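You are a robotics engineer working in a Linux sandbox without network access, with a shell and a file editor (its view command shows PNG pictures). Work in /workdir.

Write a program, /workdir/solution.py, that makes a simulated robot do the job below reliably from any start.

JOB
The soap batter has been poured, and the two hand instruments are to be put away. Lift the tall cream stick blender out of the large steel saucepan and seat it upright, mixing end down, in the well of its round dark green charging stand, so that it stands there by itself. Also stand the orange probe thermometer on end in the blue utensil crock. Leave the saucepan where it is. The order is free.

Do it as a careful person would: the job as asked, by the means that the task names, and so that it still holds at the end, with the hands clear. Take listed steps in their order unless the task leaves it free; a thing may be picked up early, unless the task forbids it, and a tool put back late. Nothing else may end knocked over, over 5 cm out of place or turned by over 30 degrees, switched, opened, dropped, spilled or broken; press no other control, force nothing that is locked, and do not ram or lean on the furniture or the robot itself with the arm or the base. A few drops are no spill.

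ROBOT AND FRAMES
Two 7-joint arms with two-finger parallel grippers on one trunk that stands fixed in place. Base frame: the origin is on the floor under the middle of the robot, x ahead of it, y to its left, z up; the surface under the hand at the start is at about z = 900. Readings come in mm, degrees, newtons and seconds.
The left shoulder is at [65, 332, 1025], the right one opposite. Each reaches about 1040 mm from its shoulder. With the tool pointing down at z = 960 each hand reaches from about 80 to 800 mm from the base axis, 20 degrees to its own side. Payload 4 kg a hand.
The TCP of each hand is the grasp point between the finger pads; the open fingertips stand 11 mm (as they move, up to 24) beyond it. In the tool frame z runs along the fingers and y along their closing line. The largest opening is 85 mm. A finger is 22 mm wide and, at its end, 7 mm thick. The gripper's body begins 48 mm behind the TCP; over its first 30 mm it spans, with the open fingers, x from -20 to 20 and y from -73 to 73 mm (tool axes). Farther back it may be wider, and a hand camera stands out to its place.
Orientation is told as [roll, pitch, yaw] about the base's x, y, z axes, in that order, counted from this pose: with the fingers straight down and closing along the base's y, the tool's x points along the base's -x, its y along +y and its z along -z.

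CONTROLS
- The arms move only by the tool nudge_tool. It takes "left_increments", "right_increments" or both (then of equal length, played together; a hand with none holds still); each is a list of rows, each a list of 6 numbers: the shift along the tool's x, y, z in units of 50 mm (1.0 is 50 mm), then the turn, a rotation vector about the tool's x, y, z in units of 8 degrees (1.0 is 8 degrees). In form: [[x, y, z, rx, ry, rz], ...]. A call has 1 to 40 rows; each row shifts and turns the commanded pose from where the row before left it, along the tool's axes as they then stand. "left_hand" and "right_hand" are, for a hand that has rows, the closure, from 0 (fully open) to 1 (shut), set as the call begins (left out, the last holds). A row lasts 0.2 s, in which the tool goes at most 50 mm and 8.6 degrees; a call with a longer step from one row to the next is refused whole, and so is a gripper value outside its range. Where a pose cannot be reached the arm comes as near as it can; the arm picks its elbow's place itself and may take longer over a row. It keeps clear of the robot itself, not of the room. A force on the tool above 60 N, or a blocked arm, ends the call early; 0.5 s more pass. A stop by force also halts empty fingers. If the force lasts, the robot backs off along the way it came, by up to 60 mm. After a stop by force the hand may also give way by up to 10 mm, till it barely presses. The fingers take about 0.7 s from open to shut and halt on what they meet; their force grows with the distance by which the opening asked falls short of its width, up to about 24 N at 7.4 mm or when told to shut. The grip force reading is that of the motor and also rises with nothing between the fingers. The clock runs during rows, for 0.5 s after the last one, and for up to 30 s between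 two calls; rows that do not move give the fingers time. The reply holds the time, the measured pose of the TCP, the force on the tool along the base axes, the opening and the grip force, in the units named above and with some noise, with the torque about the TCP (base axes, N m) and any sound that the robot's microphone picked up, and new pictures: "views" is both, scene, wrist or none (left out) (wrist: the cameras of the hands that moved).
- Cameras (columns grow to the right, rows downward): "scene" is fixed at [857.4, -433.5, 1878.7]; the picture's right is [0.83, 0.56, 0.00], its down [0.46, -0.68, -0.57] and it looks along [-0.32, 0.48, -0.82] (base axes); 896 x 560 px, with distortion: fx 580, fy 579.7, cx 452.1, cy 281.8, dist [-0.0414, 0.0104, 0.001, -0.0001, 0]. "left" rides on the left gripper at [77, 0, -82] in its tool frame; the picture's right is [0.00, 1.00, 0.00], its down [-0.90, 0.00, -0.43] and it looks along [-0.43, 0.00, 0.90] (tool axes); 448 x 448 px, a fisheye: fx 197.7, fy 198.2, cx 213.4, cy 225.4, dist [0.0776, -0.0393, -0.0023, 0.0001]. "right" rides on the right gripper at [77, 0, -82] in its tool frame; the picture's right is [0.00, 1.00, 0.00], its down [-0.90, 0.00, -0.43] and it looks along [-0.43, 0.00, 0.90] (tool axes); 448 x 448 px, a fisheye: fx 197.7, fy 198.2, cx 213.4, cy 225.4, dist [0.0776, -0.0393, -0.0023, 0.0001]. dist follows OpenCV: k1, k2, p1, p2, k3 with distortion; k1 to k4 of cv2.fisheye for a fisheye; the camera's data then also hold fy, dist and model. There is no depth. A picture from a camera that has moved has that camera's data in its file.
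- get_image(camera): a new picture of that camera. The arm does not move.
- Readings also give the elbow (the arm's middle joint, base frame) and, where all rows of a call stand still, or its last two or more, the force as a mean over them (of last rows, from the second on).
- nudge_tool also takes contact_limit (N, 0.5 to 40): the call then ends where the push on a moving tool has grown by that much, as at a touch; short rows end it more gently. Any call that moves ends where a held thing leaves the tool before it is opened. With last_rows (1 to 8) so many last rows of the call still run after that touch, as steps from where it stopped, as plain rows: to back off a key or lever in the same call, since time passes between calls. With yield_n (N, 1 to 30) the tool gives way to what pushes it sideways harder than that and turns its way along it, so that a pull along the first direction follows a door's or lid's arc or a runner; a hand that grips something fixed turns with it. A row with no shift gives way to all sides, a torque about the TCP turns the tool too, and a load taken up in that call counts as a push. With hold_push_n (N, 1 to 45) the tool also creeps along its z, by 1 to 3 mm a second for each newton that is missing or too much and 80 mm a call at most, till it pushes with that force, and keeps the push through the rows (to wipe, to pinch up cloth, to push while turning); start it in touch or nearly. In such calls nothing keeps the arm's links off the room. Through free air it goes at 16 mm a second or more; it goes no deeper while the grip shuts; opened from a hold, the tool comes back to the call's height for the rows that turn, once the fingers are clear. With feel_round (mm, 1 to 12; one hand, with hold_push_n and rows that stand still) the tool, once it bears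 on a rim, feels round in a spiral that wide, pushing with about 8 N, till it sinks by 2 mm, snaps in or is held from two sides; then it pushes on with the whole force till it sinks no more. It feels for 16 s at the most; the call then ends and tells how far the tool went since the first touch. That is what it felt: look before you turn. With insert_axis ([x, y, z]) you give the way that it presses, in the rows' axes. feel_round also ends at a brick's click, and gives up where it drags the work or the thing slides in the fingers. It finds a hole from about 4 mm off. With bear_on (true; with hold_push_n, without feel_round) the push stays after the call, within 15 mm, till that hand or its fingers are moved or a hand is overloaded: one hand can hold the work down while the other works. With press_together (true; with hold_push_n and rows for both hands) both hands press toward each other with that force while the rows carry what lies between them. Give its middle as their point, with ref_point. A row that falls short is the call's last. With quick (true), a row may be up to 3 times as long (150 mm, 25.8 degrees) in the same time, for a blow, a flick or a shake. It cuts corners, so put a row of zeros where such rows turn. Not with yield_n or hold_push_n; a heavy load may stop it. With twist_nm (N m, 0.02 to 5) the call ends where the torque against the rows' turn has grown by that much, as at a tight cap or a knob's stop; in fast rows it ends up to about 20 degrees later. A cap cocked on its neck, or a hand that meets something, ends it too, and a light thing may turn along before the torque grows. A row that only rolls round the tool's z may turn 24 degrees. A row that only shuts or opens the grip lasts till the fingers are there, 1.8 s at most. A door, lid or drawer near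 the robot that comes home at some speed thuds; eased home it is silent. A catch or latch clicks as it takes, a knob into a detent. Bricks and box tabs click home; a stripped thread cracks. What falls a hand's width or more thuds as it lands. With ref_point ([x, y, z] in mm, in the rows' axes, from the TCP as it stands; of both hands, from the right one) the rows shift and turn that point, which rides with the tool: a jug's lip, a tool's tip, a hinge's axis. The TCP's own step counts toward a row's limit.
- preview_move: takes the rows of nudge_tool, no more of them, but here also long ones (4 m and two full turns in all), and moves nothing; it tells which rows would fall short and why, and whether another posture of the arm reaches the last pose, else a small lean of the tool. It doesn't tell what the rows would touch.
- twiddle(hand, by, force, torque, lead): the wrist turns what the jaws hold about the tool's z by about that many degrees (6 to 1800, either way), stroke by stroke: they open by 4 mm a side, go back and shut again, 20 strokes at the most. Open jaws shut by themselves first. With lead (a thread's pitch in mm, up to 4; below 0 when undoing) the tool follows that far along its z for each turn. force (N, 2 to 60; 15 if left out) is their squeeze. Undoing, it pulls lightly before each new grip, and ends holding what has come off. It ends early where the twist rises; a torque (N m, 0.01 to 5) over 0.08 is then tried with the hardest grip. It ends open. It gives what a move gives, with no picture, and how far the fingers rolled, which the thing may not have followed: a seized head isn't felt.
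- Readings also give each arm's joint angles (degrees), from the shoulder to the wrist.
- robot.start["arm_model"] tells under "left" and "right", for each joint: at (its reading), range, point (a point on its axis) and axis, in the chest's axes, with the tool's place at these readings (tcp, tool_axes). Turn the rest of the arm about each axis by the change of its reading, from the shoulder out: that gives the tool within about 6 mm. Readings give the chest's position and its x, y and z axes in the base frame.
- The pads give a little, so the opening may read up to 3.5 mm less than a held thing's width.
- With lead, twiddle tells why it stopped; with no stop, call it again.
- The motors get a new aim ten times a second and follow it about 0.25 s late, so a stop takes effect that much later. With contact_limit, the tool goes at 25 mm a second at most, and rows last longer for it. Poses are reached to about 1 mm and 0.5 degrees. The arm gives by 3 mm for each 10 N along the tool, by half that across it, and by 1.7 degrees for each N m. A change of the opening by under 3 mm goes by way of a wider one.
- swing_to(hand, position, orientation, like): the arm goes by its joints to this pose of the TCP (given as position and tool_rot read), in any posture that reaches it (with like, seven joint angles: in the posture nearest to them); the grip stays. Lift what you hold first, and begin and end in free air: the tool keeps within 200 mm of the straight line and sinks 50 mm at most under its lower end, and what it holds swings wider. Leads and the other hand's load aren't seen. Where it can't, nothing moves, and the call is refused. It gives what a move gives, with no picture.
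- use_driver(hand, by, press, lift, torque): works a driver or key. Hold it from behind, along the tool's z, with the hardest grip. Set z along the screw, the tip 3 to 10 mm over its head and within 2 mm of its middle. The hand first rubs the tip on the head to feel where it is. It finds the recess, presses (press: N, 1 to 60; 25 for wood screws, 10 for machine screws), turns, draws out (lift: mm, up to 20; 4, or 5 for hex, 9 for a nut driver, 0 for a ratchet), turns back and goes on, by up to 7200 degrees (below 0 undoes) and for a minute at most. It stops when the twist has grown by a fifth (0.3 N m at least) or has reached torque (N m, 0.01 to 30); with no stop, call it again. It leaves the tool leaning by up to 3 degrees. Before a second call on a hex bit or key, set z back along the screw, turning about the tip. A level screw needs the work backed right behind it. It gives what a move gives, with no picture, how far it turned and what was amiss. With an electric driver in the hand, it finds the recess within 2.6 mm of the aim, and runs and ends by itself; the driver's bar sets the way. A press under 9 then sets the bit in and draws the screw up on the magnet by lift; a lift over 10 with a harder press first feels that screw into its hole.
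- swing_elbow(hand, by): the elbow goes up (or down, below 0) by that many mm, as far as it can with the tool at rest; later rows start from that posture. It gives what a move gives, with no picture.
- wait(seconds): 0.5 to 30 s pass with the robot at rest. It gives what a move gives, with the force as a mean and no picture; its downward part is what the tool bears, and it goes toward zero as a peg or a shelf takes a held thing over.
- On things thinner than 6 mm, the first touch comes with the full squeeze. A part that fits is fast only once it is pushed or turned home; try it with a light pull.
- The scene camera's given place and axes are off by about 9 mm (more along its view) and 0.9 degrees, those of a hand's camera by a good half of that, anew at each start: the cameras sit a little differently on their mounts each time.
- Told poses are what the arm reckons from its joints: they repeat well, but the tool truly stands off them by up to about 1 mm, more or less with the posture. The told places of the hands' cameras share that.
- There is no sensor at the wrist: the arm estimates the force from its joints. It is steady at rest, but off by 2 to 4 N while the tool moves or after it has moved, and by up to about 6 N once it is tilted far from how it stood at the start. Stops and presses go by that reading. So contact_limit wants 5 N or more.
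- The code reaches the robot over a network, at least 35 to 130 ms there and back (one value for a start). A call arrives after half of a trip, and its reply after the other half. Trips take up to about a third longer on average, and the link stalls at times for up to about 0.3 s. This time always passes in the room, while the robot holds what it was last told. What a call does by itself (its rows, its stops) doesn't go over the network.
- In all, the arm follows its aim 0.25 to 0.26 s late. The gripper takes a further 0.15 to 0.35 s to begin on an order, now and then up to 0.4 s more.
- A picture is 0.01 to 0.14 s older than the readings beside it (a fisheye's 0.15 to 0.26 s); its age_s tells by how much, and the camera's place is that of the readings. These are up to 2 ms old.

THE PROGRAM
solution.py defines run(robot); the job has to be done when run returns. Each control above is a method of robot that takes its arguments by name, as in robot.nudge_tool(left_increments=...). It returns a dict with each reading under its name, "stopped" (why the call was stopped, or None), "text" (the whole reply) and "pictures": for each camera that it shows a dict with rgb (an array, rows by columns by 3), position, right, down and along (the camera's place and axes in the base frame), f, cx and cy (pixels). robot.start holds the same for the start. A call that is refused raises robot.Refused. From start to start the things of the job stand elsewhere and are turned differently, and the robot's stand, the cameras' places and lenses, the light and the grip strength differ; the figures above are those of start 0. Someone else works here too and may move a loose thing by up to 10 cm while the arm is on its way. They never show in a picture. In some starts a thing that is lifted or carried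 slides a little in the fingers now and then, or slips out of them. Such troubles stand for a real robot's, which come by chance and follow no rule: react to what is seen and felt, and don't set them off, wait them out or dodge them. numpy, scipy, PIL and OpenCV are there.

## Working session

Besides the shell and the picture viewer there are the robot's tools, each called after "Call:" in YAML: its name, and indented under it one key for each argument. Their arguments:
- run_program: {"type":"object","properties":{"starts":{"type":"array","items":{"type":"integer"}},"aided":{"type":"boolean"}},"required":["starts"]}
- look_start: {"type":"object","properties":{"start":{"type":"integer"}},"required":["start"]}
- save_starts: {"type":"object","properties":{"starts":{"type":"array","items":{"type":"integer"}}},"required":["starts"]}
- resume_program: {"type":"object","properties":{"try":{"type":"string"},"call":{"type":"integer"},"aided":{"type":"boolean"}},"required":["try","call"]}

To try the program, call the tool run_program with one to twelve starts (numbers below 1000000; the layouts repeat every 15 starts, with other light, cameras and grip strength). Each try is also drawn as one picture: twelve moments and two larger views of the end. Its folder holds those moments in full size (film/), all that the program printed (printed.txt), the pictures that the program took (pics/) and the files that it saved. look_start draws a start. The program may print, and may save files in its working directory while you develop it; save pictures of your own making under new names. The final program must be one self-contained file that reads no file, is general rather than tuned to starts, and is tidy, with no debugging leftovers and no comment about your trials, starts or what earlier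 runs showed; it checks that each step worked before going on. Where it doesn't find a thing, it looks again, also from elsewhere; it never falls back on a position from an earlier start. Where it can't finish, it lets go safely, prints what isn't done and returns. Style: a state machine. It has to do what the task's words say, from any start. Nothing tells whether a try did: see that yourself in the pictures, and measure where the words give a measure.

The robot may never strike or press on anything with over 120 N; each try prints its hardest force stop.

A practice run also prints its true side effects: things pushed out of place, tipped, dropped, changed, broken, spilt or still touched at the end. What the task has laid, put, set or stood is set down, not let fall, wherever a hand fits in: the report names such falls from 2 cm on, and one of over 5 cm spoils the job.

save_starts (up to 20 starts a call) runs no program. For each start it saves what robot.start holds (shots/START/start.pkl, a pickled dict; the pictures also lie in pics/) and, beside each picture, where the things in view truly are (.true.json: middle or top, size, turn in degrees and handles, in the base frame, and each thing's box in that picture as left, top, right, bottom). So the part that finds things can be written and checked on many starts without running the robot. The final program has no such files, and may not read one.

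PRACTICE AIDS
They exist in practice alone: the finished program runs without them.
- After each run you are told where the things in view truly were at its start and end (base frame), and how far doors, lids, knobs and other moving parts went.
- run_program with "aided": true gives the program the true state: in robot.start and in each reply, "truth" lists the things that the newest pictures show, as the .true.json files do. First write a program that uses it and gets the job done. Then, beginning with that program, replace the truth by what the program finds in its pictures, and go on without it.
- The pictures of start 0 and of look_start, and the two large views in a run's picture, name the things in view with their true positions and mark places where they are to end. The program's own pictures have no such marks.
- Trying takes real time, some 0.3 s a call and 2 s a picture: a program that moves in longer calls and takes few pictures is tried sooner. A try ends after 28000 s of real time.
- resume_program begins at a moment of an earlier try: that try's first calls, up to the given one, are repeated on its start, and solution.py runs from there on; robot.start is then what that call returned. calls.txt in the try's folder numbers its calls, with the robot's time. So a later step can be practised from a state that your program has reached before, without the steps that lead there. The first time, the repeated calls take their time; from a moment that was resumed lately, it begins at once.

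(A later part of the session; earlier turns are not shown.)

View /workdir/pics/m0.png

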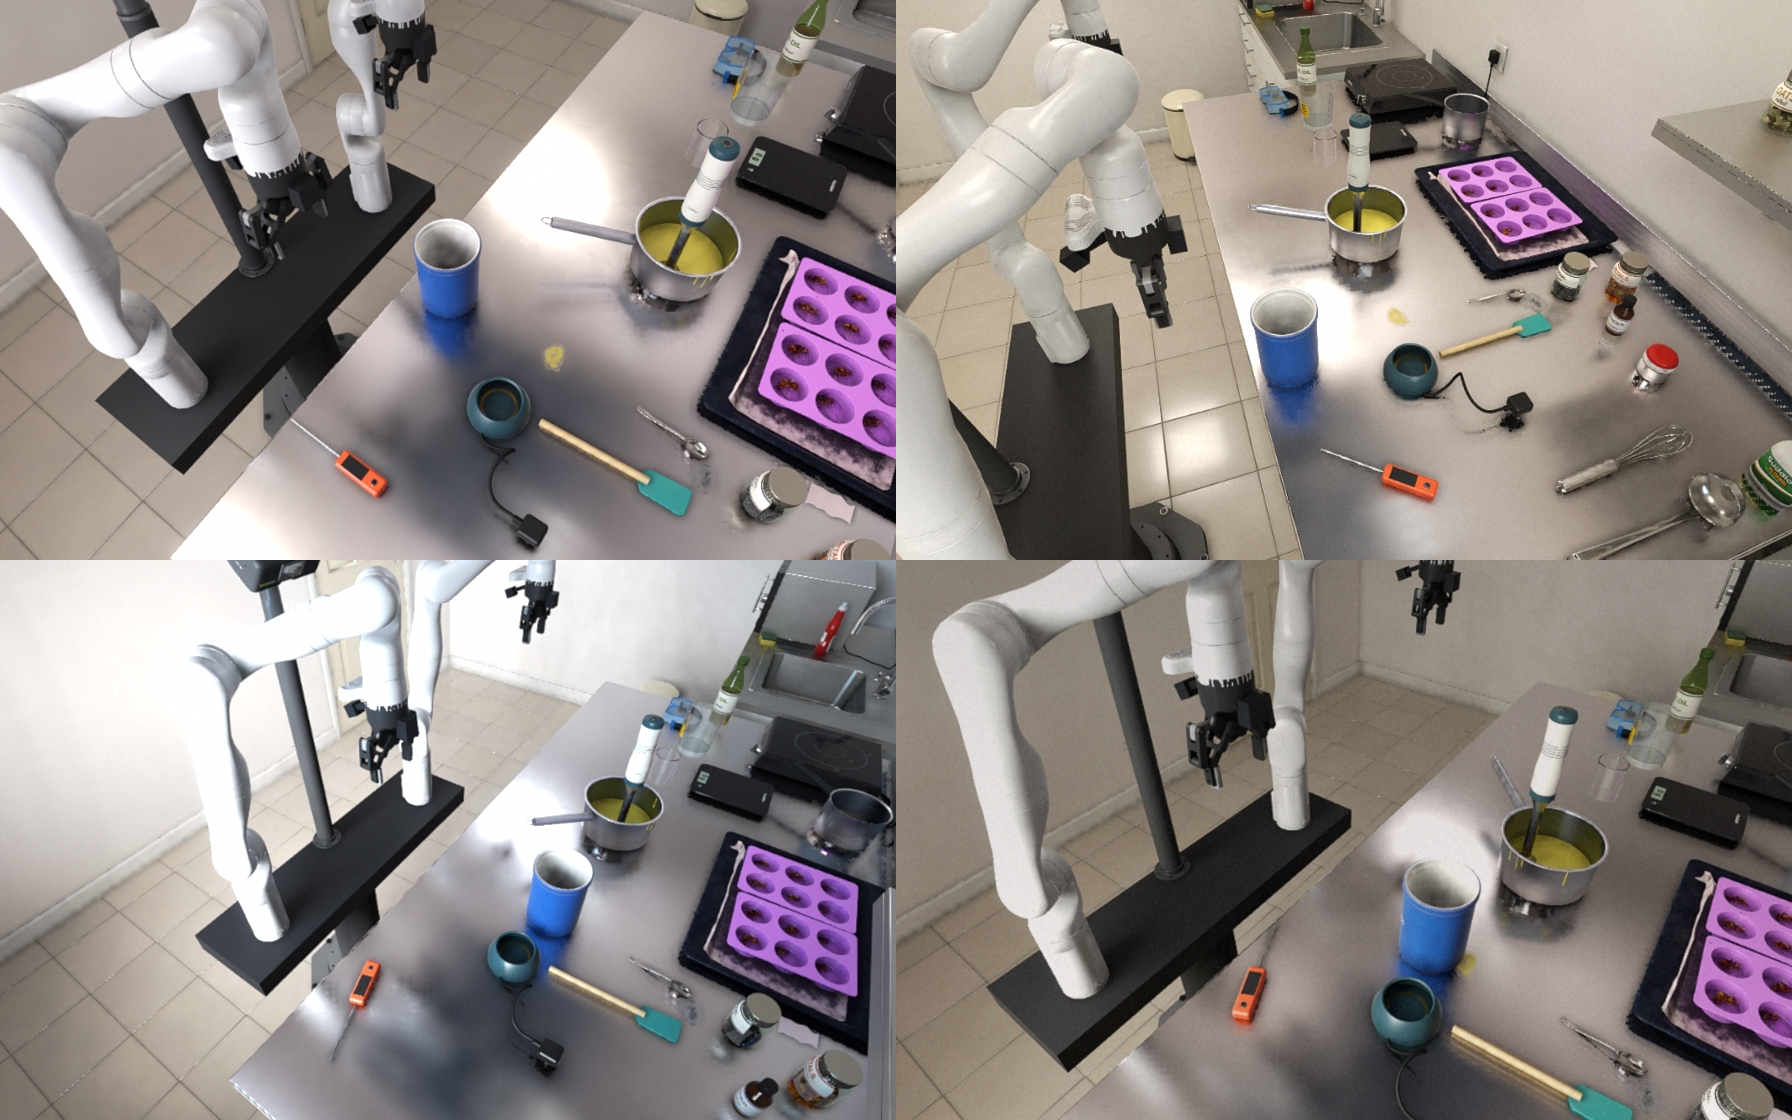

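View /workdir/pics/m1.png

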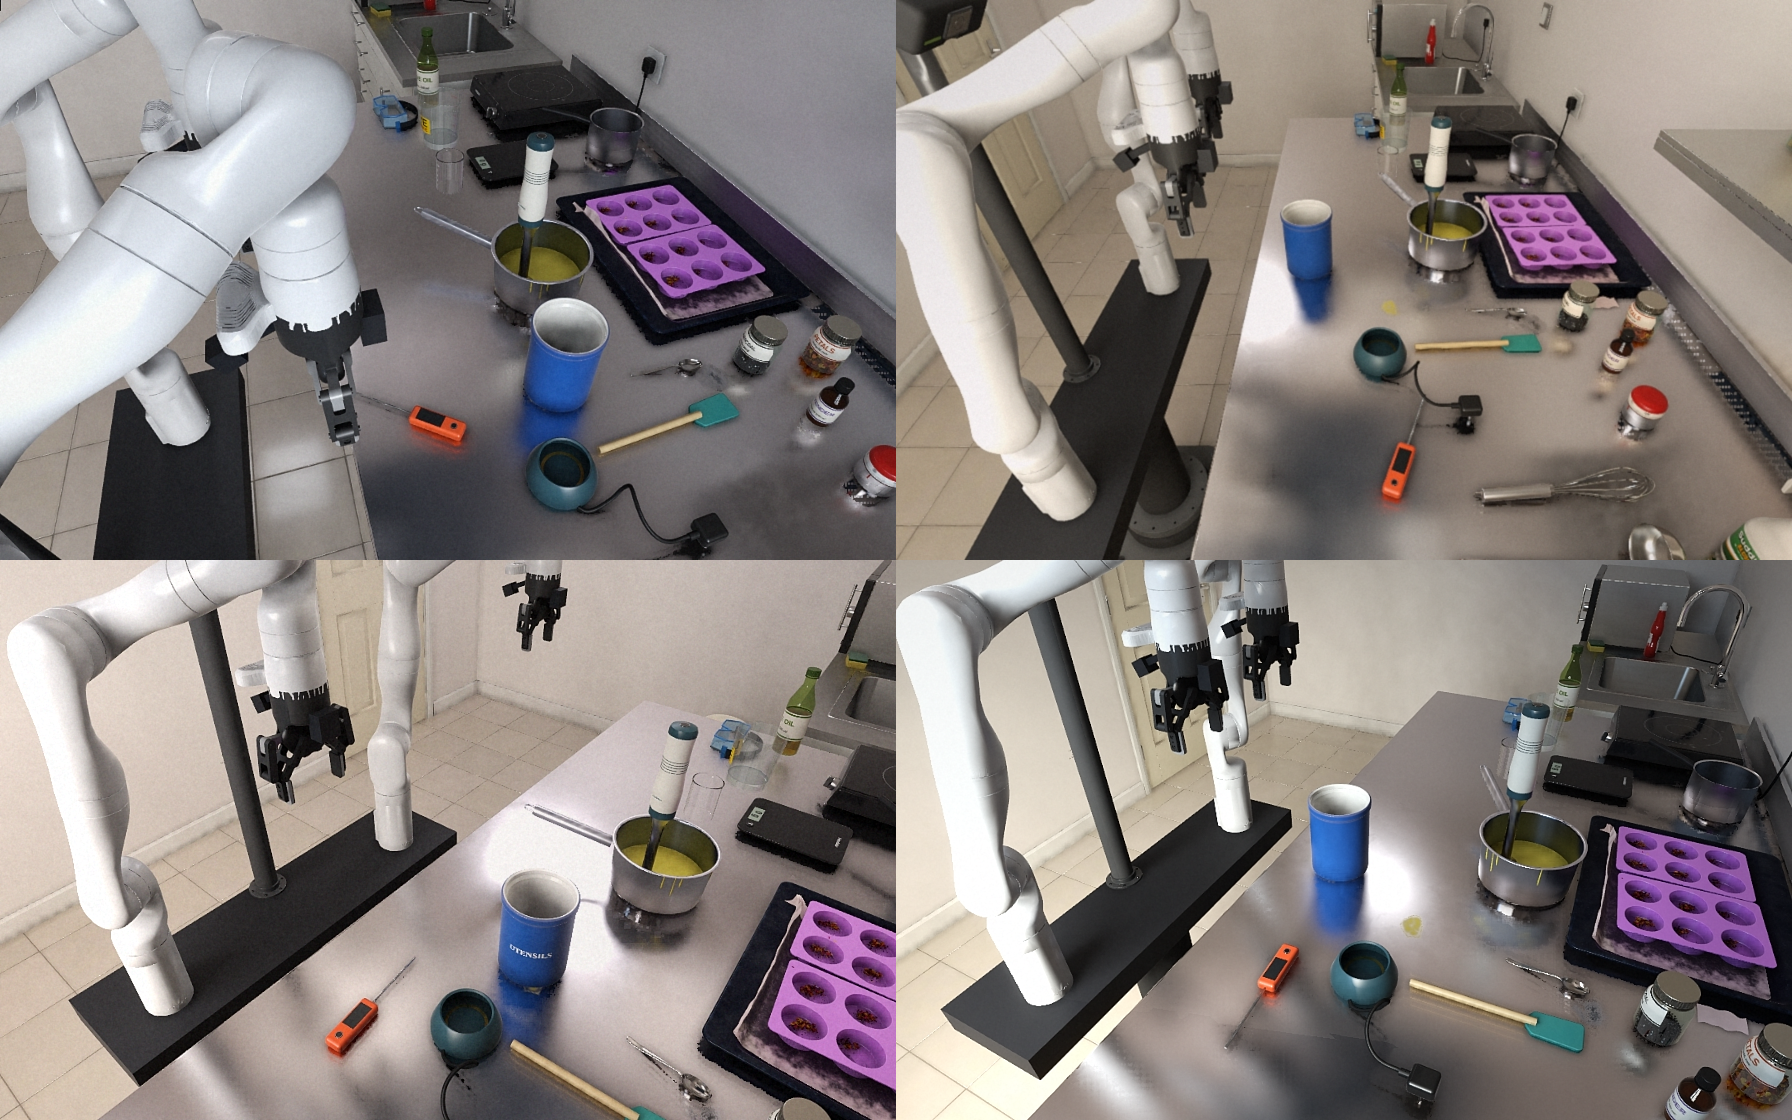

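View /workdir/pics/m2.png

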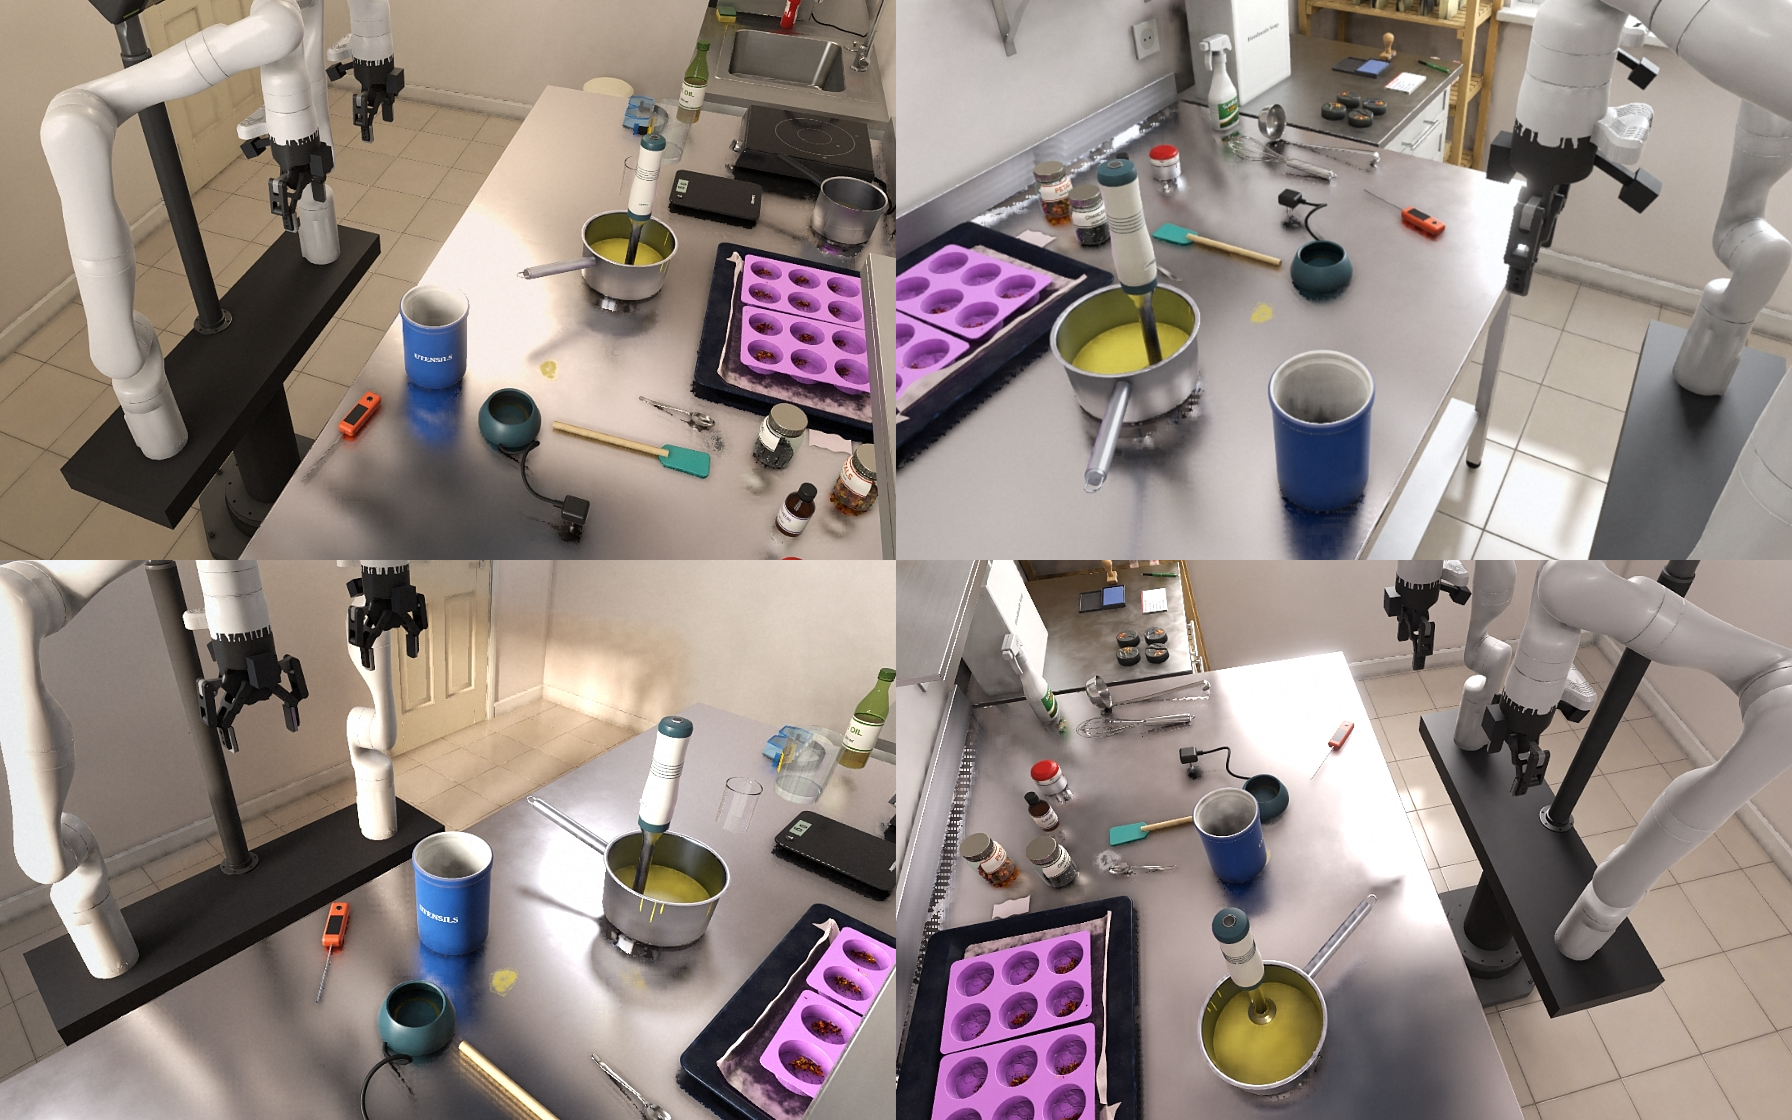

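View /workdir/pics/m3.png

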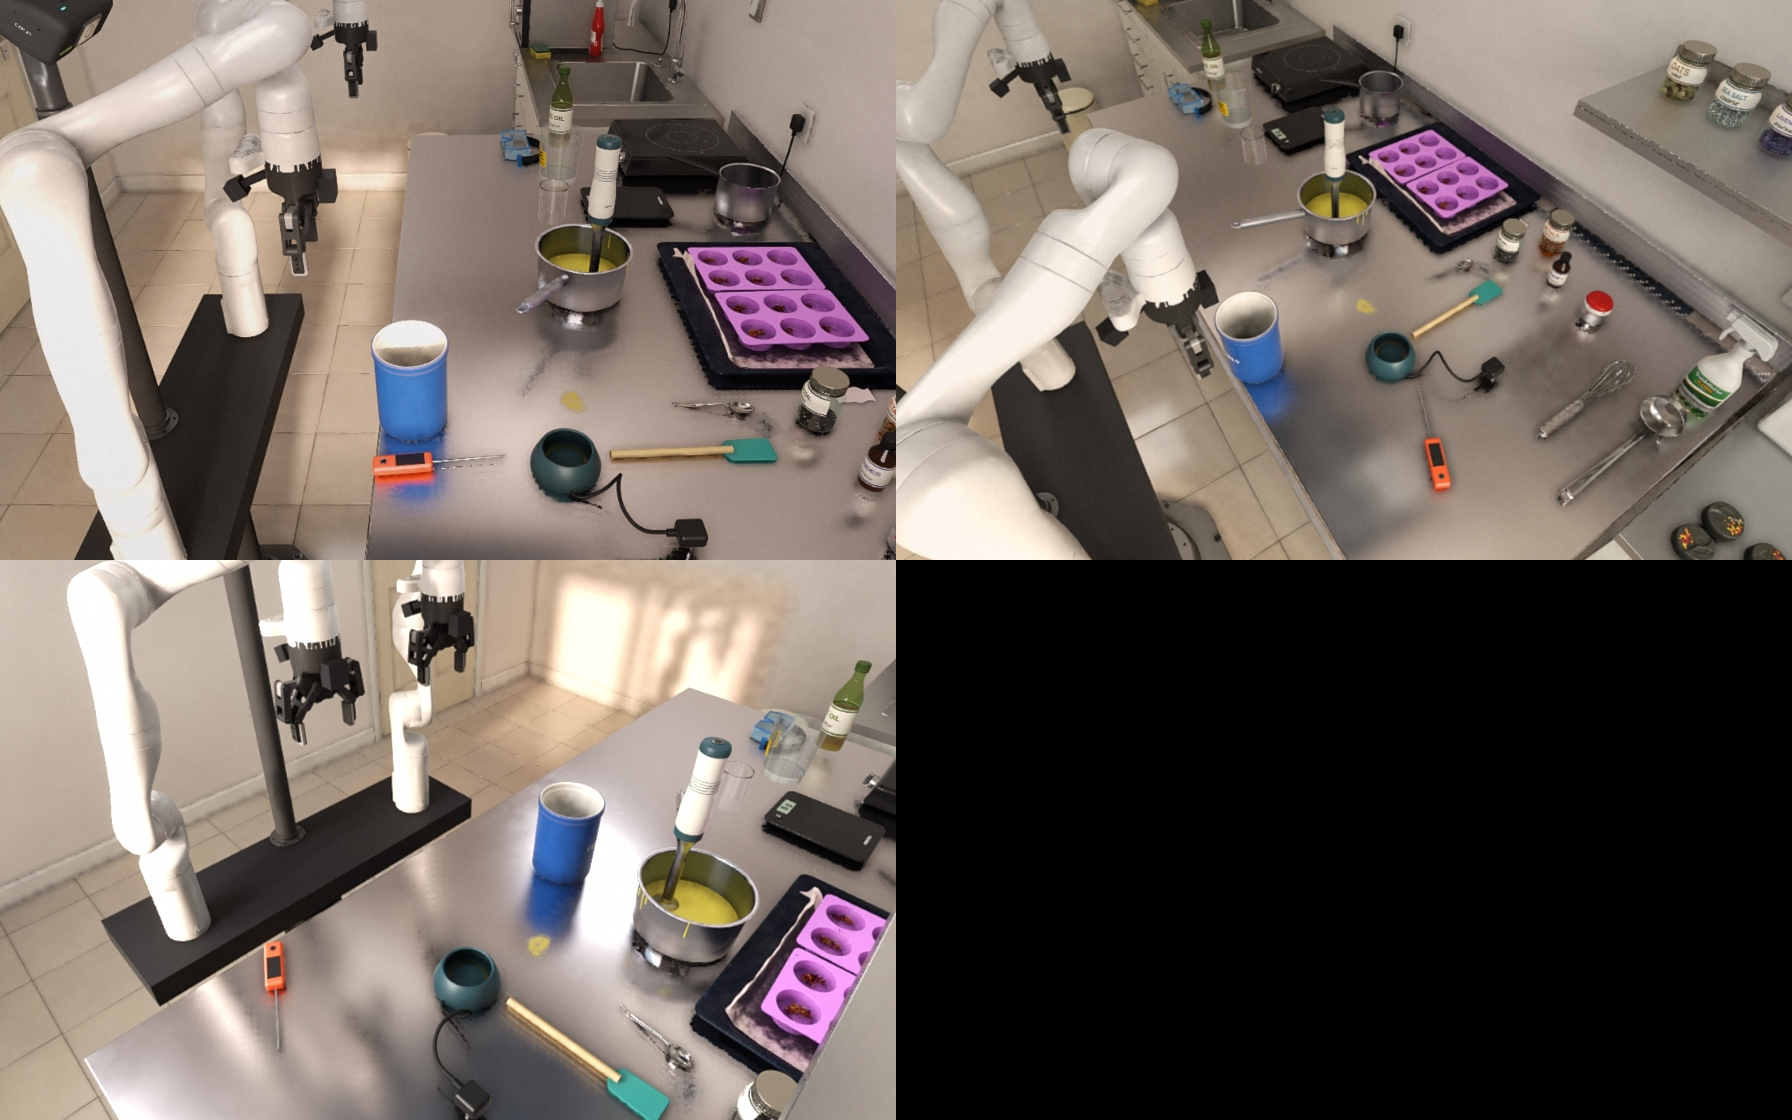

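```bash
cd /workdir; python3 -c "
from PIL import Image
import json
im=Image.new('RGB',(1800,1100))
x=0
for s in [9,11,10,14,4]:
    d=json.load(open(f'shots/{s}/pics/000_scene.true.json'))
    I=Image.open(f'shots/{s}/pics/000_scene.png')
    for t in d['things']:
        b=t['box']; cx=(b[0]+b[2])//2; cy=(b[1]+b[3])//2
        if t['name'].startswith('cordless'):
            im.paste(I.crop((cx-60,cy-120,cx+60,cy+120)).resize((360,720),Image.LANCZOS),(x,0))
        if t['name'].startswith('blender'):
            im.paste(I.crop((cx-45,cy-45,cx+45,cy+45)).resize((360,360),Image.LANCZOS),(x,730))
    x+=360
im.save('pics/z.png')
"; cat shots/0/pics/000_left.true.json; python3 -c "
import pickle
for s in range(15):
    st=pickle.load(open(f'/workdir/shots/{s}/start.pkl','rb'))
    print(s,st['left_joint angles'],st['right_joint angles'],st['left_tool_rot'],st['right_tool_rot'],[ (round(st['pictures'][c]['f']),st['pictures'][c]['model'],st['pictures'][c]['rgb'].shape[:2]) for c in ('left','right','scene')])
"
```

```text
{"time_s": 0.0, "things": [{"name": "cordless stick blender", "centre": [812.0, 372.0, 1085.0], "size": [64.0, 64.0, 361.0], "yaw": -7.0, "tilt": 0, "foot_top_z": [905.0, 1266.0], "box": [251, 337, 271, 371]}, {"name": "blender's charging stand", "centre": [675.0, -57.0, 920.0], "size": [112.0, 112.0, 40.0], "yaw": -90.0, "tilt": 0, "foot_top_z": [900.0, 940.0]}, {"name": "probe thermometer", "centre": [486.0, -283.0, 909.0], "size": [213.0, 32.0, 18.0], "yaw": -2.0, "tilt": 0, "foot_top_z": [900.0, 918.0], "box": [40, 213, 64, 274]}, {"name": "utensil crock", "centre": [461.0, 102.0, 980.0], "size": [125.0, 122.0, 160.0], "yaw": 175.0, "tilt": 0, "foot_top_z": [900.0, 1060.0], "box": [114, 218, 188, 305]}, {"name": "saucepan of soap batter", "centre": [743.0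, 391.0, 963.0], "size": [344.0, 266.0, 126.0], "yaw": -7.0, "tilt": 0, "foot_top_z": [900.0, 1026.0], "box": [234, 296, 308, 366]}, {"name": "thermometer's on/off key", "centre": [575.0, -286.0, 917.0], "handles": [[575.0, -286.0, 919.0]], "moves": "slides", "axis": [0.0, 0.0, -1.0], "now": -0.0, "shut_open": [0.0, 2.0]}]}0 [64.4, -6.7, 34.5, 73.6, 4.0, 111.9, 151.5] [32.9, 10.7, -3.7, 56.5, 0.7, 112.9, 144.0] [-0.1, 0.0, -0.1] [0.0, 0.0, 0.2] [(198, 'fisheye', (448, 448)), (198, 'fisheye', (448, 448)), (580, 'radial', (560, 896))]
1 [-39.6, 8.0, 7.7, 59.9, -1.2, 112.4, -133.2] [35.5, 12.7, -2.4, 53.9, 0.6, 113.4, 142.4] [-0.1, 0.1, 0.0] [0.0, 0.0, 0.0] [(198, 'fisheye', (448, 448)), (198, 'fisheye', (448, 448)), (529, 'radial', (560, 896))]
2 [-21.5, 9.7, 33.0, 54.0, -6.0, 117.4, -128.7] [32.0, 9.7, -3.7, 57.7, 0.6, 112.6, 144.6] [0.1, -0.2, 0.0] [0.0, 0.0, 0.0] [(198, 'fisheye', (448, 448)), (198, 'fisheye', (448, 448)), (486, 'radial', (560, 896))]
3 [-37.7, 7.9, 15.6, 60.1, -2.3, 112.4, -127.8] [32.1, 11.9, -5.9, 55.0, 1.4, 113.2, 142.5] [0.0, 0.0, 0.0] [0.0, 0.0, -0.1] [(198, 'fisheye', (448, 448)), (198, 'fisheye', (448, 448)), (558, 'radial', (560, 896))]
4 [58.6, -4.0, 31.4, 67.2, 2.4, 116.2, 153.8] [41.0, 17.9, 0.2, 46.6, -0.1, 115.5, 139.2] [0.0, 0.0, 0.0] [0.0, 0.0, 0.0] [(198, 'fisheye', (448, 448)), (198, 'fisheye', (448, 448)), (546, 'radial', (560, 896))]
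5 [25.1, 2.0, -3.4, 66.6, 0.1, 111.5, 151.5] [30.9, 10.9, -6.5, 56.3, 1.4, 112.9, 143.2] [0.0, 0.1, 0.0] [-0.1, 0.0, 0.0] [(198, 'fisheye', (448, 448)), (198, 'fisheye', (448, 448)), (481, 'radial', (560, 896))]
6 [-28.0, 8.1, 30.9, 60.5, -4.5, 112.5, -123.1] [31.5, 10.0, -4.7, 57.3, 0.9, 112.7, 144.2] [0.0, 0.0, 0.0] [0.0, 0.0, 0.0] [(198, 'fisheye', (448, 448)), (198, 'fisheye', (448, 448)), (583, 'radial', (560, 896))]
7 [27.1, 8.3, -8.4, 59.5, 1.3, 112.2, 145.1] [33.7, 12.4, -4.4, 54.3, 1.0, 113.5, 142.6] [0.0, 0.0, 0.0] [0.0, 0.1, 0.2] [(198, 'fisheye', (448, 448)), (198, 'fisheye', (448, 448)), (535, 'radial', (560, 896))]
8 [27.6, 4.2, -3.0, 64.2, 0.2, 111.6, 149.4] [27.3, 8.3, -8.1, 59.4, 1.3, 112.3, 145.1] [0.0, 0.1, 0.0] [0.0, 0.0, 0.0] [(198, 'fisheye', (448, 448)), (198, 'fisheye', (448, 448)), (719, 'radial', (560, 896))]
9 [31.0, 0.5, 3.7, 68.1, 0.0, 111.5, 152.8] [35.8, 12.0, -1.2, 54.7, 0.3, 113.2, 143.2] [0.1, 0.0, 0.0] [0.0, 0.0, 0.0] [(198, 'fisheye', (448, 448)), (198, 'fisheye', (448, 448)), (708, 'radial', (560, 896))]
10 [60.8, -2.5, 34.1, 65.3, 1.5, 116.7, 153.9] [40.2, 17.3, -0.4, 47.4, 0.1, 115.2, 139.4] [-0.1, 0.0, 0.0] [0.0, 0.0, 0.0] [(198, 'fisheye', (448, 448)), (198, 'fisheye', (448, 448)), (594, 'radial', (560, 896))]
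11 [61.1, -4.1, 32.9, 71.8, 2.2, 111.6, 152.3] [35.8, 11.9, -1.0, 54.9, 0.2, 113.2, 143.3] [-0.1, 0.1, 0.2] [0.0, 0.0, 0.0] [(198, 'fisheye', (448, 448)), (198, 'fisheye', (448, 448)), (554, 'radial', (560, 896))]
12 [-30.0, 7.9, 11.8, 60.0, -1.8, 112.3, -138.9] [27.9, 4.0, -2.6, 64.2, 0.2, 111.7, 149.6] [0.0, 0.0, -0.1] [0.0, -0.1, 0.0] [(198, 'fisheye', (448, 448)), (198, 'fisheye', (448, 448)), (719, 'radial', (560, 896))]
13 [-28.1, 7.8, 18.1, 60.2, -2.6, 112.3, -134.9] [28.8, 5.0, -2.6, 63.2, 0.2, 111.8, 148.7] [0.0, 0.0, 0.0] [0.0, 0.0, 0.0] [(198, 'fisheye', (448, 448)), (198, 'fisheye', (448, 448)), (524, 'radial', (560, 896))]
14 [27.3, 3.5, -2.8, 64.9, 0.2, 111.7, 150.0] [32.5, 11.3, -4.9, 55.7, 1.0, 113.0, 143.2] [0.0, 0.1, 0.0] [0.1, -0.1, 0.0] [(198, 'fisheye', (448, 448)), (198, 'fisheye', (448, 448)), (597, 'radial', (560, 896))]
```

View /workdir/pics/z.png

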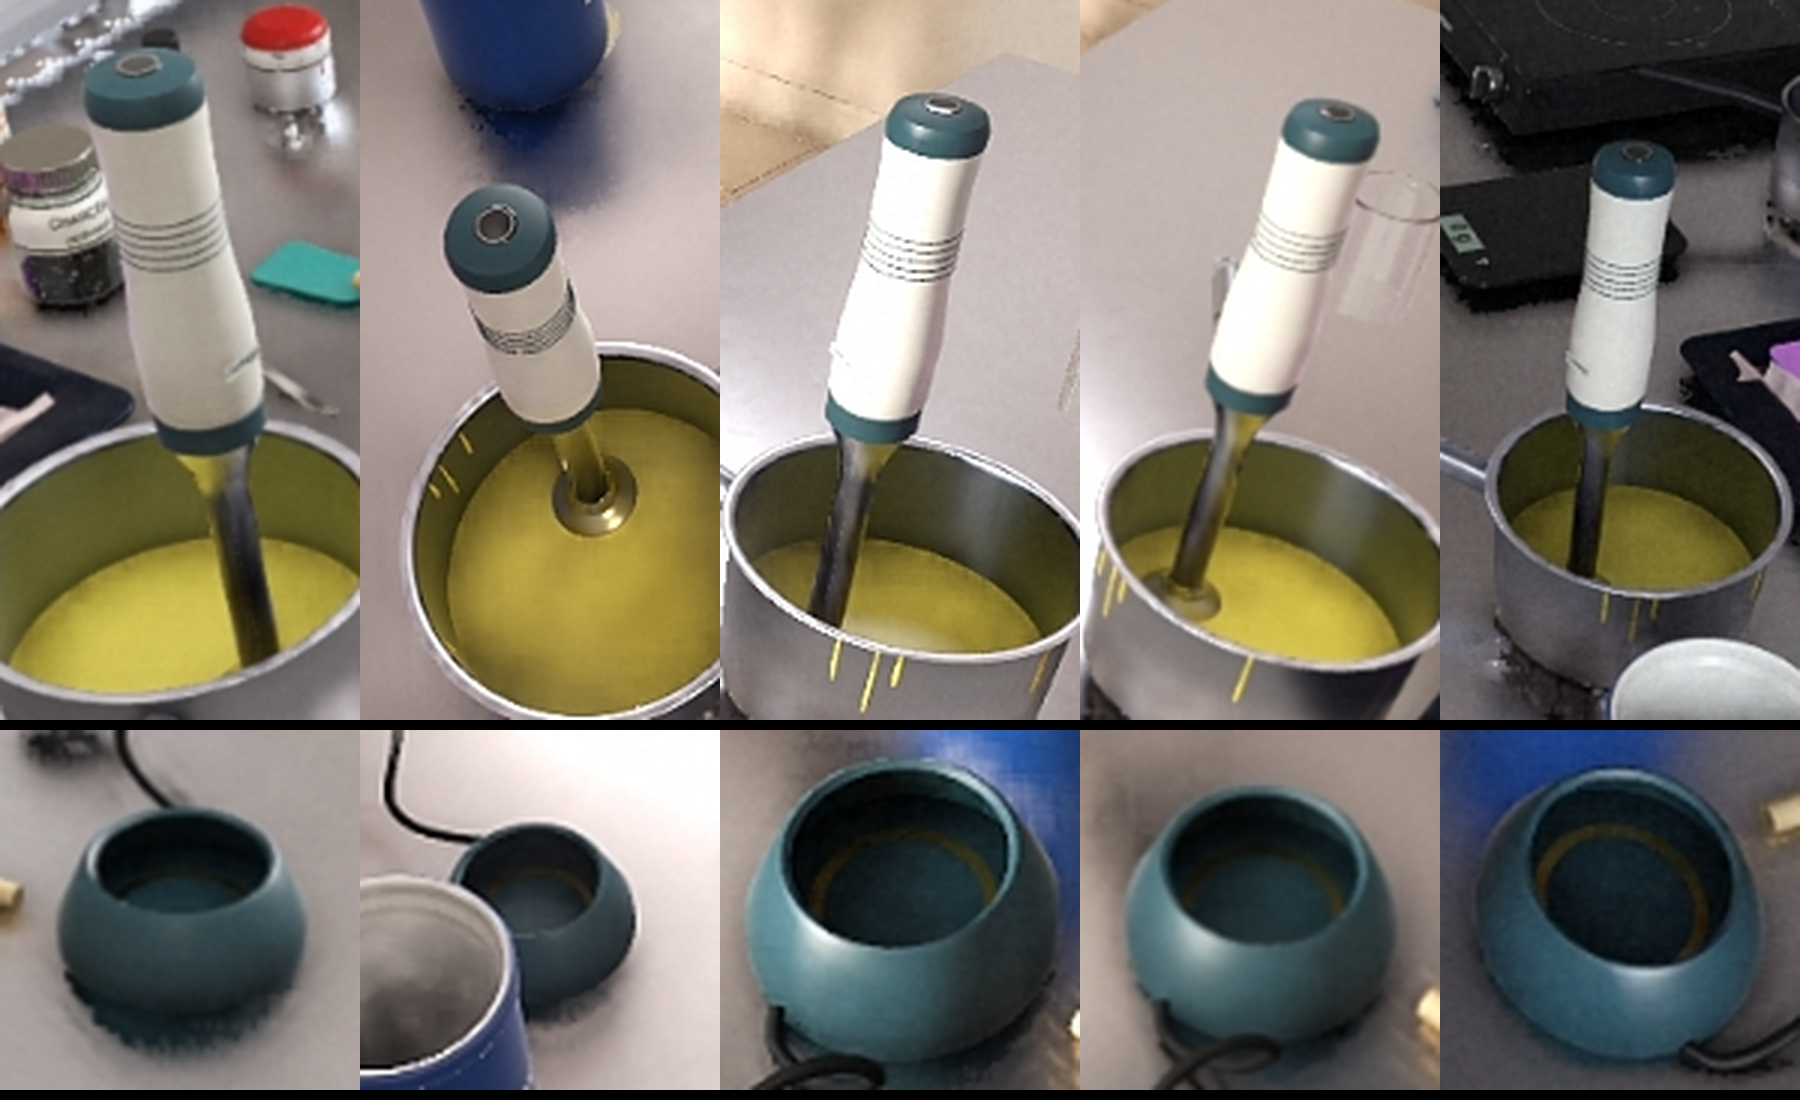

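```bash
mkdir -p /workdir/dev; cd /workdir; cat > dev/base.py <<'EOF'
import numpy as np, cv2
from scipy.spatial.transform import Rotation as Rot

DOWN = np.diag([-1.0, 1.0, -1.0])
UP = np.array([0.0, 0.0, 1.0])

def unit(v):
    v = np.asarray(v, float)
    return v / np.linalg.norm(v)

def turn(axis, deg):
    return Rot.from_rotvec(unit(axis) * np.radians(deg)).as_matrix()

def axes_of(rpy):
    return Rot.from_euler('xyz', rpy, degrees=True).as_matrix() @ DOWN

def rpy_of(R):
    return Rot.from_matrix(R @ DOWN.T).as_euler('xyz', degrees=True)

def tool_axes(z, x):
    z = unit(z); x = unit(x - z * (np.dot(x, z)))
    return np.column_stack([x, np.cross(z, x), z])

def rows_between(p0, R0, p1, R1, mm=40.0, deg=7.5):
    rv = Rot.from_matrix(R0.T @ R1).as_rotvec()
    n = int(max(1, np.ceil(np.linalg.norm(p1 - p0) / mm), np.ceil(np.degrees(np.linalg.norm(rv)) / deg)))
    rows = []
    for i in range(n):
        R = R0 @ Rot.from_rotvec(rv * i / n).as_matrix()
        rows.append(list(R.T @ (p1 - p0) / n / 50) + list(np.degrees(rv) / n / 8))
    return [[float(x) for x in r] for r in rows]
EOF
cat dev/base.py > solution.py; cat >> solution.py <<'EOF'

def run(robot):
    st = {'r': robot.start}
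    T = {t['name']: t for t in robot.start['truth']}
    def pose(h):
        return np.array(st['r'][h + '_position']), axes_of(st['r'][h + '_tool_rot'])
    def go(h, p, R, **kw):
        rows = rows_between(*pose(h), np.array(p, float), R)
        pv = robot.preview_move(**{h + '_increments': rows})
        print('PREVIEW', {k: v for k, v in pv.items() if k != 'pictures'})
        st['r'] = r = robot.nudge_tool(**{h + '_increments': rows}, **kw)
        print(r['text'])
        print('want', p, rpy_of(R))
    def swing(h, p, R, like=None):
        kw = {} if like is None else {'like': like}
        try:
            st['r'] = r = robot.swing_to(hand=h, position=[float(x) for x in p], orientation=[float(x) for x in rpy_of(R)], **kw)
            print(r['text'])
        except robot.Refused as e:
            print('REFUSED', e)
    b = np.array(T['cordless stick blender']['centre']); s = np.array(T["blender's charging stand"]['centre'])
    c = np.array(T['utensil crock']['centre']); t = np.array(T['probe thermometer']['centre'])
    R0 = DOWN
    go('right', [s[0] - 30, s[1], 1120], R0, views='both')
    print({k: (v if k != 'pictures' else list(v)) for k, v in st['r'].items() if k not in ('text', 'truth')})
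    go('right', [s[0] + 20, s[1], 1000], R0, views='wrist')
    go('right', [t[0] + 55, t[1], 1050], R0, views='wrist')
    go('right', [t[0] + 55, t[1], 960], R0, views='wrist', right_hand=0.4)
    go('right', [t[0] + 55, t[1], 1150], R0)
    go('right', [c[0] + 20, c[1] - 30, 1180], R0, views='wrist', right_hand=0.0)
    go('right', [450, -250, 1200], R0)
    d = unit([b[0] - 65, b[1] - 332, 0])
    Rb = tool_axes(d, UP)
    swing('left', [b[0] - d[0] * 200, b[1] - d[1] * 200, 1250], Rb, like=[0, 0, 0, 90, 0, 0, 0])
    robot.get_image(camera='left'); robot.get_image(camera='scene')
    go('left', [b[0] - d[0] * 120, b[1] - d[1] * 120, 1185], Rb, views='both')
    Rs = tool_axes([0.3, 1, -0.2], UP)
    swing('right', [b[0] - 200, b[1] - 300, 1200], Rs, like=[40, 0, 0, 90, 0, 0, 0])
    r = robot.get_image(camera='right'); robot.get_image(camera='scene')
    print({k: (v if k != 'pictures' else list(v)) for k, v in r.items()})
    go('left', [b[0] - d[0] * 60, b[1] - d[1] * 60, 1185], Rb, views='both')
    robot.get_image(camera='right')
EOF
```

```text
(no output)
```

Call:
run_program:
  starts: [0]
  aided: true

```text
start 0: the program ran to its end; ended at 41 s after 25 calls; force stops 0; side effects: none; picture: runs/002_start0/film.png
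truly, at the start (base frame, mm): cordless stick blender middle [812.0, 372.0, 1085.0], turned -7.0 degrees; blender's charging stand middle [675.0, -57.0, 920.0], turned -90.0 degrees; probe thermometer middle [486.0, -283.0, 909.0], turned -2.0 degrees; utensil crock middle [461.0, 102.0, 980.0], turned 175.0 degrees; saucepan of soap batter middle [743.0, 391.0, 963.0], turned -7.0 degrees; thermometer's on/off key middle [575.0, -286.0, 917.0], slid to -0.0 (shut 0.0, open 2.0)
truly, at the end (base frame, mm): cordless stick blender middle [812.0, 372.0, 1085.0], turned -7.0 degrees; blender's charging stand middle [675.0, -57.0, 920.0], turned -90.0 degrees; probe thermometer middle [486.0, -283.0, 909.0], turned -2.0 degrees; utensil crock middle [461.0, 102.0, 980.0], turned 175.0 degrees; saucepan of soap batter middle [743.0, 391.0, 963.0], turned -7.0 degrees; blender's run key middle [812.0, 372.0, 1265.0], slid to -0.0 (shut 0.0, open 2.0); blender's charging stand cord middle [736.0, -158.0, 938.0]; spatula with a wooden handle middle [885.0, -35.0, 906.0], turned -178.0 degrees; blender's charging stand plug middle [829.0, -210.0, 921.0], turned -90.0 degrees
truly, parts that move: thermometer's on/off key slides from 0 (shut) to 2 (open) mm: -0 at the start, -0 to -0 on the way, -0 at the end; blender's run key slides from 0 (shut) to 2 (open) mm: -0 at the start, -0 to -0 on the way, -0 at the end
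, 1085.0], 'size': [64.0, 64.0, 361.0], 'yaw': -7.0, 'tilt': 0, 'foot_top_z': [905.0, 1266.0]}, {'name': "blender's charging stand", 'centre': [675.0, -57.0, 920.0], 'size': [112.0, 112.0, 40.0], 'yaw': -90.0, 'tilt': 0, 'foot_top_z': [900.0, 940.0]}, {'name': 'probe thermometer', 'centre': [486.0, -283.0, 909.0], 'size': [213.0, 32.0, 18.0], 'yaw': -2.0, 'tilt': 0, 'foot_top_z': [900.0, 918.0]}, {'name': 'utensil crock', 'centre': [461.0, 102.0, 980.0], 'size': [125.0, 122.0, 160.0], 'yaw': 175.0, 'tilt': 0, 'foot_top_z': [900.0, 1060.0]}, {'name': 'saucepan of soap batter', 'centre': [743.0, 391.0, 963.0], 'size': [344.0, 266.0, 126.0], 'yaw': -7.0, 'tilt': 0, 'foot_top_z': [900.0, 1026.0]}, {'name': "blender's run key", 'centre': [812.0, 372.0, 1265.0], 'handles': [[812.0, 372.0, 1267.0]], 'moves': 'slides', 'axis': [0.0, 0.0, -1.0], 'now': -0.0, 'shut_open': [0.0, 2.0]}, {'name': "blender's charging stand cord", 'centre': [736.0, -158.0, 938.0], 'corners': [[799.0, -210.0, 932.0], [675.0, -114.0, 906.0], [675.0, -114.0, 906.0], [770.0, -209.0, 933.0]], 'top_z': 967.0}, {'name': 'spatula with a wooden handle', 'centre': [885.0, -35.0, 906.0], 'size': [270.0, 49.0, 13.0], 'yaw': -178.0, 'tilt': 0, 'foot_top_z': [900.0, 913.0]}, {'name': "blender's charging stand plug", 'centre': [829.0, -210.0, 921.0], 'size': [36.0, 40.0, 43.0], 'yaw': -90.0, 'tilt': 2, 'foot_top_z': [899.0, 944.0]}]}
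time: 40.3
left_position: [752.6, 369.0, 1184.9]
left_tool_rot: [-166.2, 90.0, 17.1]
left_contact_force: [-1.4, -5.9, -0.1]
left_ft_torque: [-0.1, -0.05, 0.79]
left_opening: 85.2
left_gripper_force: 0.0
left_joint angles: [2.9, 23.3, 8.3, 113.1, 2.1, -46.4, -4.7]
left_elbow: [226.8, 326.8, 1410.8]
right_position: [612.1, 71.7, 1200.5]
right_tool_rot: [1.5, 79.2, -105.5]
right_contact_force: [-4.5, -1.1, 1.4]
right_ft_torque: [-0.2, 0.08, -0.49]
right_opening: 85.2
right_gripper_force: 0.0
right_joint angles: [38.9, 30.9, 40.1, 89.8, 74.6, -75.3, -68.6]
right_elbow: [235.2, -197.1, 1383.9]
left joints allow a turn about the tool's z of: [350.0, -350.0]
chest position: [0.2, -0.0, 1024.8]
chest axes: [[1.0, 0.0, 0.0], [0.0, 1.0, 0.0], [0.0, 0.0, 1.0]]
solution.py:72: UserWarning: Gimbal lock detected. Setting third angle to zero since it is not possible to uniquely determine all angles.
  go('left', [b[0] - d[0] * 60, b[1] - d[1] * 60, 1185], Rb, views='both')
want [np.float64(752.0858355723473), np.float64(368.79174487669866), 1185] [176.93488024  90.           0.        ]
```

```bash
cd /workdir/runs/002_start0; ls . pics; cat calls.txt | cut -c1-200; sed "s/'truth'.*//" printed.txt | cut -c1-900 | grep -v -E "^(chest|left_ft|right_ft)" | head -90
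```

```text
.:
calls.txt
film
film.png
pics
printed.txt
solution.py

pics:
000_left.json
000_left.png
000_right.json
000_right.png
000_scene.json
000_scene.png
002_right.json
002_right.png
002_scene.json
002_scene.png
004_right.json
004_right.png
006_right.json
006_right.png
008_right.json
008_right.png
013_right.json
013_right.png
019_left.json
019_left.png
020_scene.json
020_scene.png
022_left.json
022_left.png
022_scene.json
022_scene.png
025_right.json
025_right.png
026_scene.json
026_scene.png
028_left.json
028_left.png
028_scene.json
028_scene.png
029_right.json
029_right.png
1 0.1 s preview_move
2 2.6 s nudge_tool
3 2.8 s preview_move
4 4.3 s nudge_tool
5 4.4 s preview_move
6 7.0 s nudge_tool
7 7.1 s preview_move
8 8.3 s nudge_tool
9 8.5 s preview_move
10 10.1 s nudge_tool
11 10.2 s preview_move
12 13.1 s nudge_tool
13 13.2 s preview_move
14 15.6 s nudge_tool
15 24.1 s swing_to
16 24.2 s get_image
17 24.3 s get_image
18 24.5 s preview_move
19 25.9 s nudge_tool
20 38.6 s swing_to
21 38.8 s get_image
22 38.9 s get_image
23 39.0 s preview_move
24 40.3 s nudge_tool
25 40.5 s get_image
PREVIEW {'stopped': None, 'text': 'right hand would fall short: row 8, 9 (row 8: joint 6 at its end (1 is at the shoulder); short by 24.0 mm and 0.0 degrees; no clear posture reaches the last pose from here; it does with the tool turned by [21.0, -21.0, 0.0] degrees about the base axes)', 'right hand would fall short': 'row 8, 9 (row 8: joint 6 at its end (1 is at the shoulder); short by 24.0 mm and 0.0 degrees; no clear posture reaches the last pose from here; it does with the tool turned by [21.0, -21.0, 0.0] degrees about the base axes)', 
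time: 2.6
left_position: [299.1, 227.9, 1251.1]
left_tool_rot: [-0.1, 0.0, -0.1]
left_contact_force: [-0.9, -0.6, -0.3]
left_opening: 85.2
left_gripper_force: 0.0
left_joint angles: [64.3, -6.7, 34.5, 73.6, 4.0, 111.9, 151.5]
left_elbow: [46.0, 374.2, 1443.1]
right_position: [591.3, -68.0, 1143.5]
right_tool_rot: [0.3, -0.2, 0.2]
right_contact_force: [-1.2, 0.2, 2.0]
right_opening: 85.2
right_gripper_force: 0.2
right_joint angles: [25.7, 48.1, -2.4, 14.2, 1.8, 117.5, 153.8]
right_elbow: [343.9, -199.1, 1306.0]
right hand out of reach, approached as far as the arm can: row 8 (row 8: joint 6 at its end (1 is at the shoulder); short by 24.0 mm and 0.0 degrees)
right joints allow a turn about the tool's z of: [330.0, -20.0]
want [np.float64(645.0), np.float64(-57.0), 1120] [0. 0. 0.]
{'stopped': None, 'time': 2.6, 'left_position': [299.1, 227.9, 1251.1], 'left_tool_rot': [-0.1, 0.0, -0.1], 'left_contact_force': [-0.9, -0.6, -0.3], 'left_ft_torque': [0.09, -0.14, -0.05], 'left_opening': 85.2, 'left_gripper_force': 0.0, 'left_joint angles': [64.3, -6.7, 34.5, 73.6, 4.0, 111.9, 151.5], 'left_elbow': [46.0, 374.2, 1443.1], 'right_position': [591.3, -68.0, 1143.5], 'right_tool_rot': [0.3, -0.2, 0.2], 'right_contact_force': [-1.2, 0.2, 2.0], 'right_ft_torque': [-0.15, -0.26, -0.1], 'right_opening': 85.2, 'right_gripper_force': 0.2, 'right_joint angles': [25.7, 48.1, -2.4, 14.2, 1.8, 117.5, 153.8], 'right_elbow': [343.9, -199.1, 1306.0], 'right hand out of reach, approached as far as the arm can': 'row 8 (row 8: joint 6 at its end (1 is at the shoulder); short by 24.0 mm and 0.0 degrees)', "right joints allow a turn about the tool's z of": [330.0, -20.0], 'chest position': 
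PREVIEW {'stopped': None, 'text': 'right hand would fall short: row 4, 5 (row 4: joint 4, 6 at its end (1 is at the shoulder); short by 33.0 mm and 0.0 degrees; no clear posture reaches the last pose from here; it does with the tool turned by [11.0, -11.0, 0.0] degrees about the base axes)', 'right hand would fall short': 'row 4, 5 (row 4: joint 4, 6 at its end (1 is at the shoulder); short by 33.0 mm and 0.0 degrees; no clear posture reaches the last pose from here; it does with the tool turned by [11.0, -11.0, 0.0] degrees about the base axes)', 
time: 4.3
left_position: [299.1, 228.0, 1251.1]
left_tool_rot: [-0.1, 0.0, -0.1]
left_contact_force: [-1.0, -0.5, -0.6]
left_opening: 85.2
left_gripper_force: 0.1
left_joint angles: [64.3, -6.7, 34.5, 73.6, 4.0, 111.8, 151.5]
left_elbow: [46.0, 374.2, 1443.1]
right_position: [655.2, -62.6, 1054.5]
right_tool_rot: [-0.2, -0.2, -0.3]
right_contact_force: [-0.9, 0.7, 0.7]
right_opening: 85.2
right_gripper_force: 0.1
right_joint angles: [24.2, 61.5, -2.5, 2.4, 2.8, 115.9, 155.6]
right_elbow: [399.9, -183.0, 1226.1]
right hand out of reach, approached as far as the arm can: row 4 (row 4: joint 4, 6 at its end (1 is at the shoulder); short by 33.0 mm and 0.0 degrees)
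right joints allow a turn about the tool's z of: [330.0, -20.0]
want [np.float64(695.0), np.float64(-57.0), 1000] [0. 0. 0.]
PREVIEW {'stopped': None, 'text': 'every row is in reach', 'every row is in reach': '', 
time: 7.0
left_position: [299.1, 227.9, 1251.0]
left_tool_rot: [-0.1, 0.0, -0.1]
left_contact_force: [-1.6, -0.3, -0.4]
left_opening: 85.2
left_gripper_force: 0.1
left_joint angles: [64.3, -6.7, 34.5, 73.6, 3.9, 111.9, 151.6]
left_elbow: [46.0, 374.2, 1443.1]
right_position: [541.1, -282.7, 1049.6]
right_tool_rot: [0.4, -0.2, 0.2]
right_contact_force: [0.0, 0.6, -0.1]
right_opening: 85.2
right_gripper_force: 0.0
right_joint angles: [4.8, 24.2, -0.7, 74.9, -0.1, 80.7, 174.8]
right_elbow: [231.9, -320.9, 1408.8]
right joints allow a turn about the tool's z of: [360.0, 0.0]
want [np.float64(541.0), np.float64(-283.0), 1050] [0. 0. 0.]
PREVIEW {'stopped': None, 'text': 'every row is in reach', 'every row is in reach': '', 
time: 8.3
left_position: [299.1, 228.0, 1251.0]
left_tool_rot: [-0.1, 0.0, -0.1]
left_contact_force: [-1.0, -0.6, -1.0]
left_opening: 85.2
left_gripper_force: 0.0
left_joint angles: [64.3, -6.7, 34.5, 73.6, 4.0, 111.8, 151.5]
left_elbow: [46.0, 374.2, 1443.1]
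right_position: [541.2, -282.9, 959.3]
right_tool_rot: [-0.1, 0.4, 0.2]
right_contact_force: [0.4, 0.2, -0.4]
right_opening: 51.2
right_gripper_force: 0.0
right_joint angles: [1.1, 28.4, -6.7, 85.6, 3.5, 66.6, 171.8]
right_elbow: [259.1, -330.9, 1395.1]
right joints allow a turn about the tool's z of: [360.0, -50.0]
want [np.float64(541.0), np.float64(-283.0), 960] [0. 0. 0.]
PREVIEW {'stopped': None, 'text': 'every row is in reach', 'every row is in reach': '', 
time: 10.1
left_position: [299.2, 227.8, 1251.0]
left_tool_rot: [-0.1, 0.0, -0.1]
left_contact_force: [-1.1, -0.8, -0.9]
left_opening: 85.2
left_gripper_force: 0.0
left_joint angles: [64.3, -6.7, 34.4, 73.6, 4.0, 111.8, 151.5]
left_elbow: [46.0, 374.2, 1443.1]
right_position: [540.5, -282.7, 1150.4]
right_tool_rot: [0.0, -0.1, -0.3]
right_contact_force: [-1.9, 1.2, -1.0]
right_opening: 51.2
right_gripper_force: 0.0
right_joint angles: [1.0, 24.5, -8.3, 56.3, 3.5, 99.4, 171.7]
```

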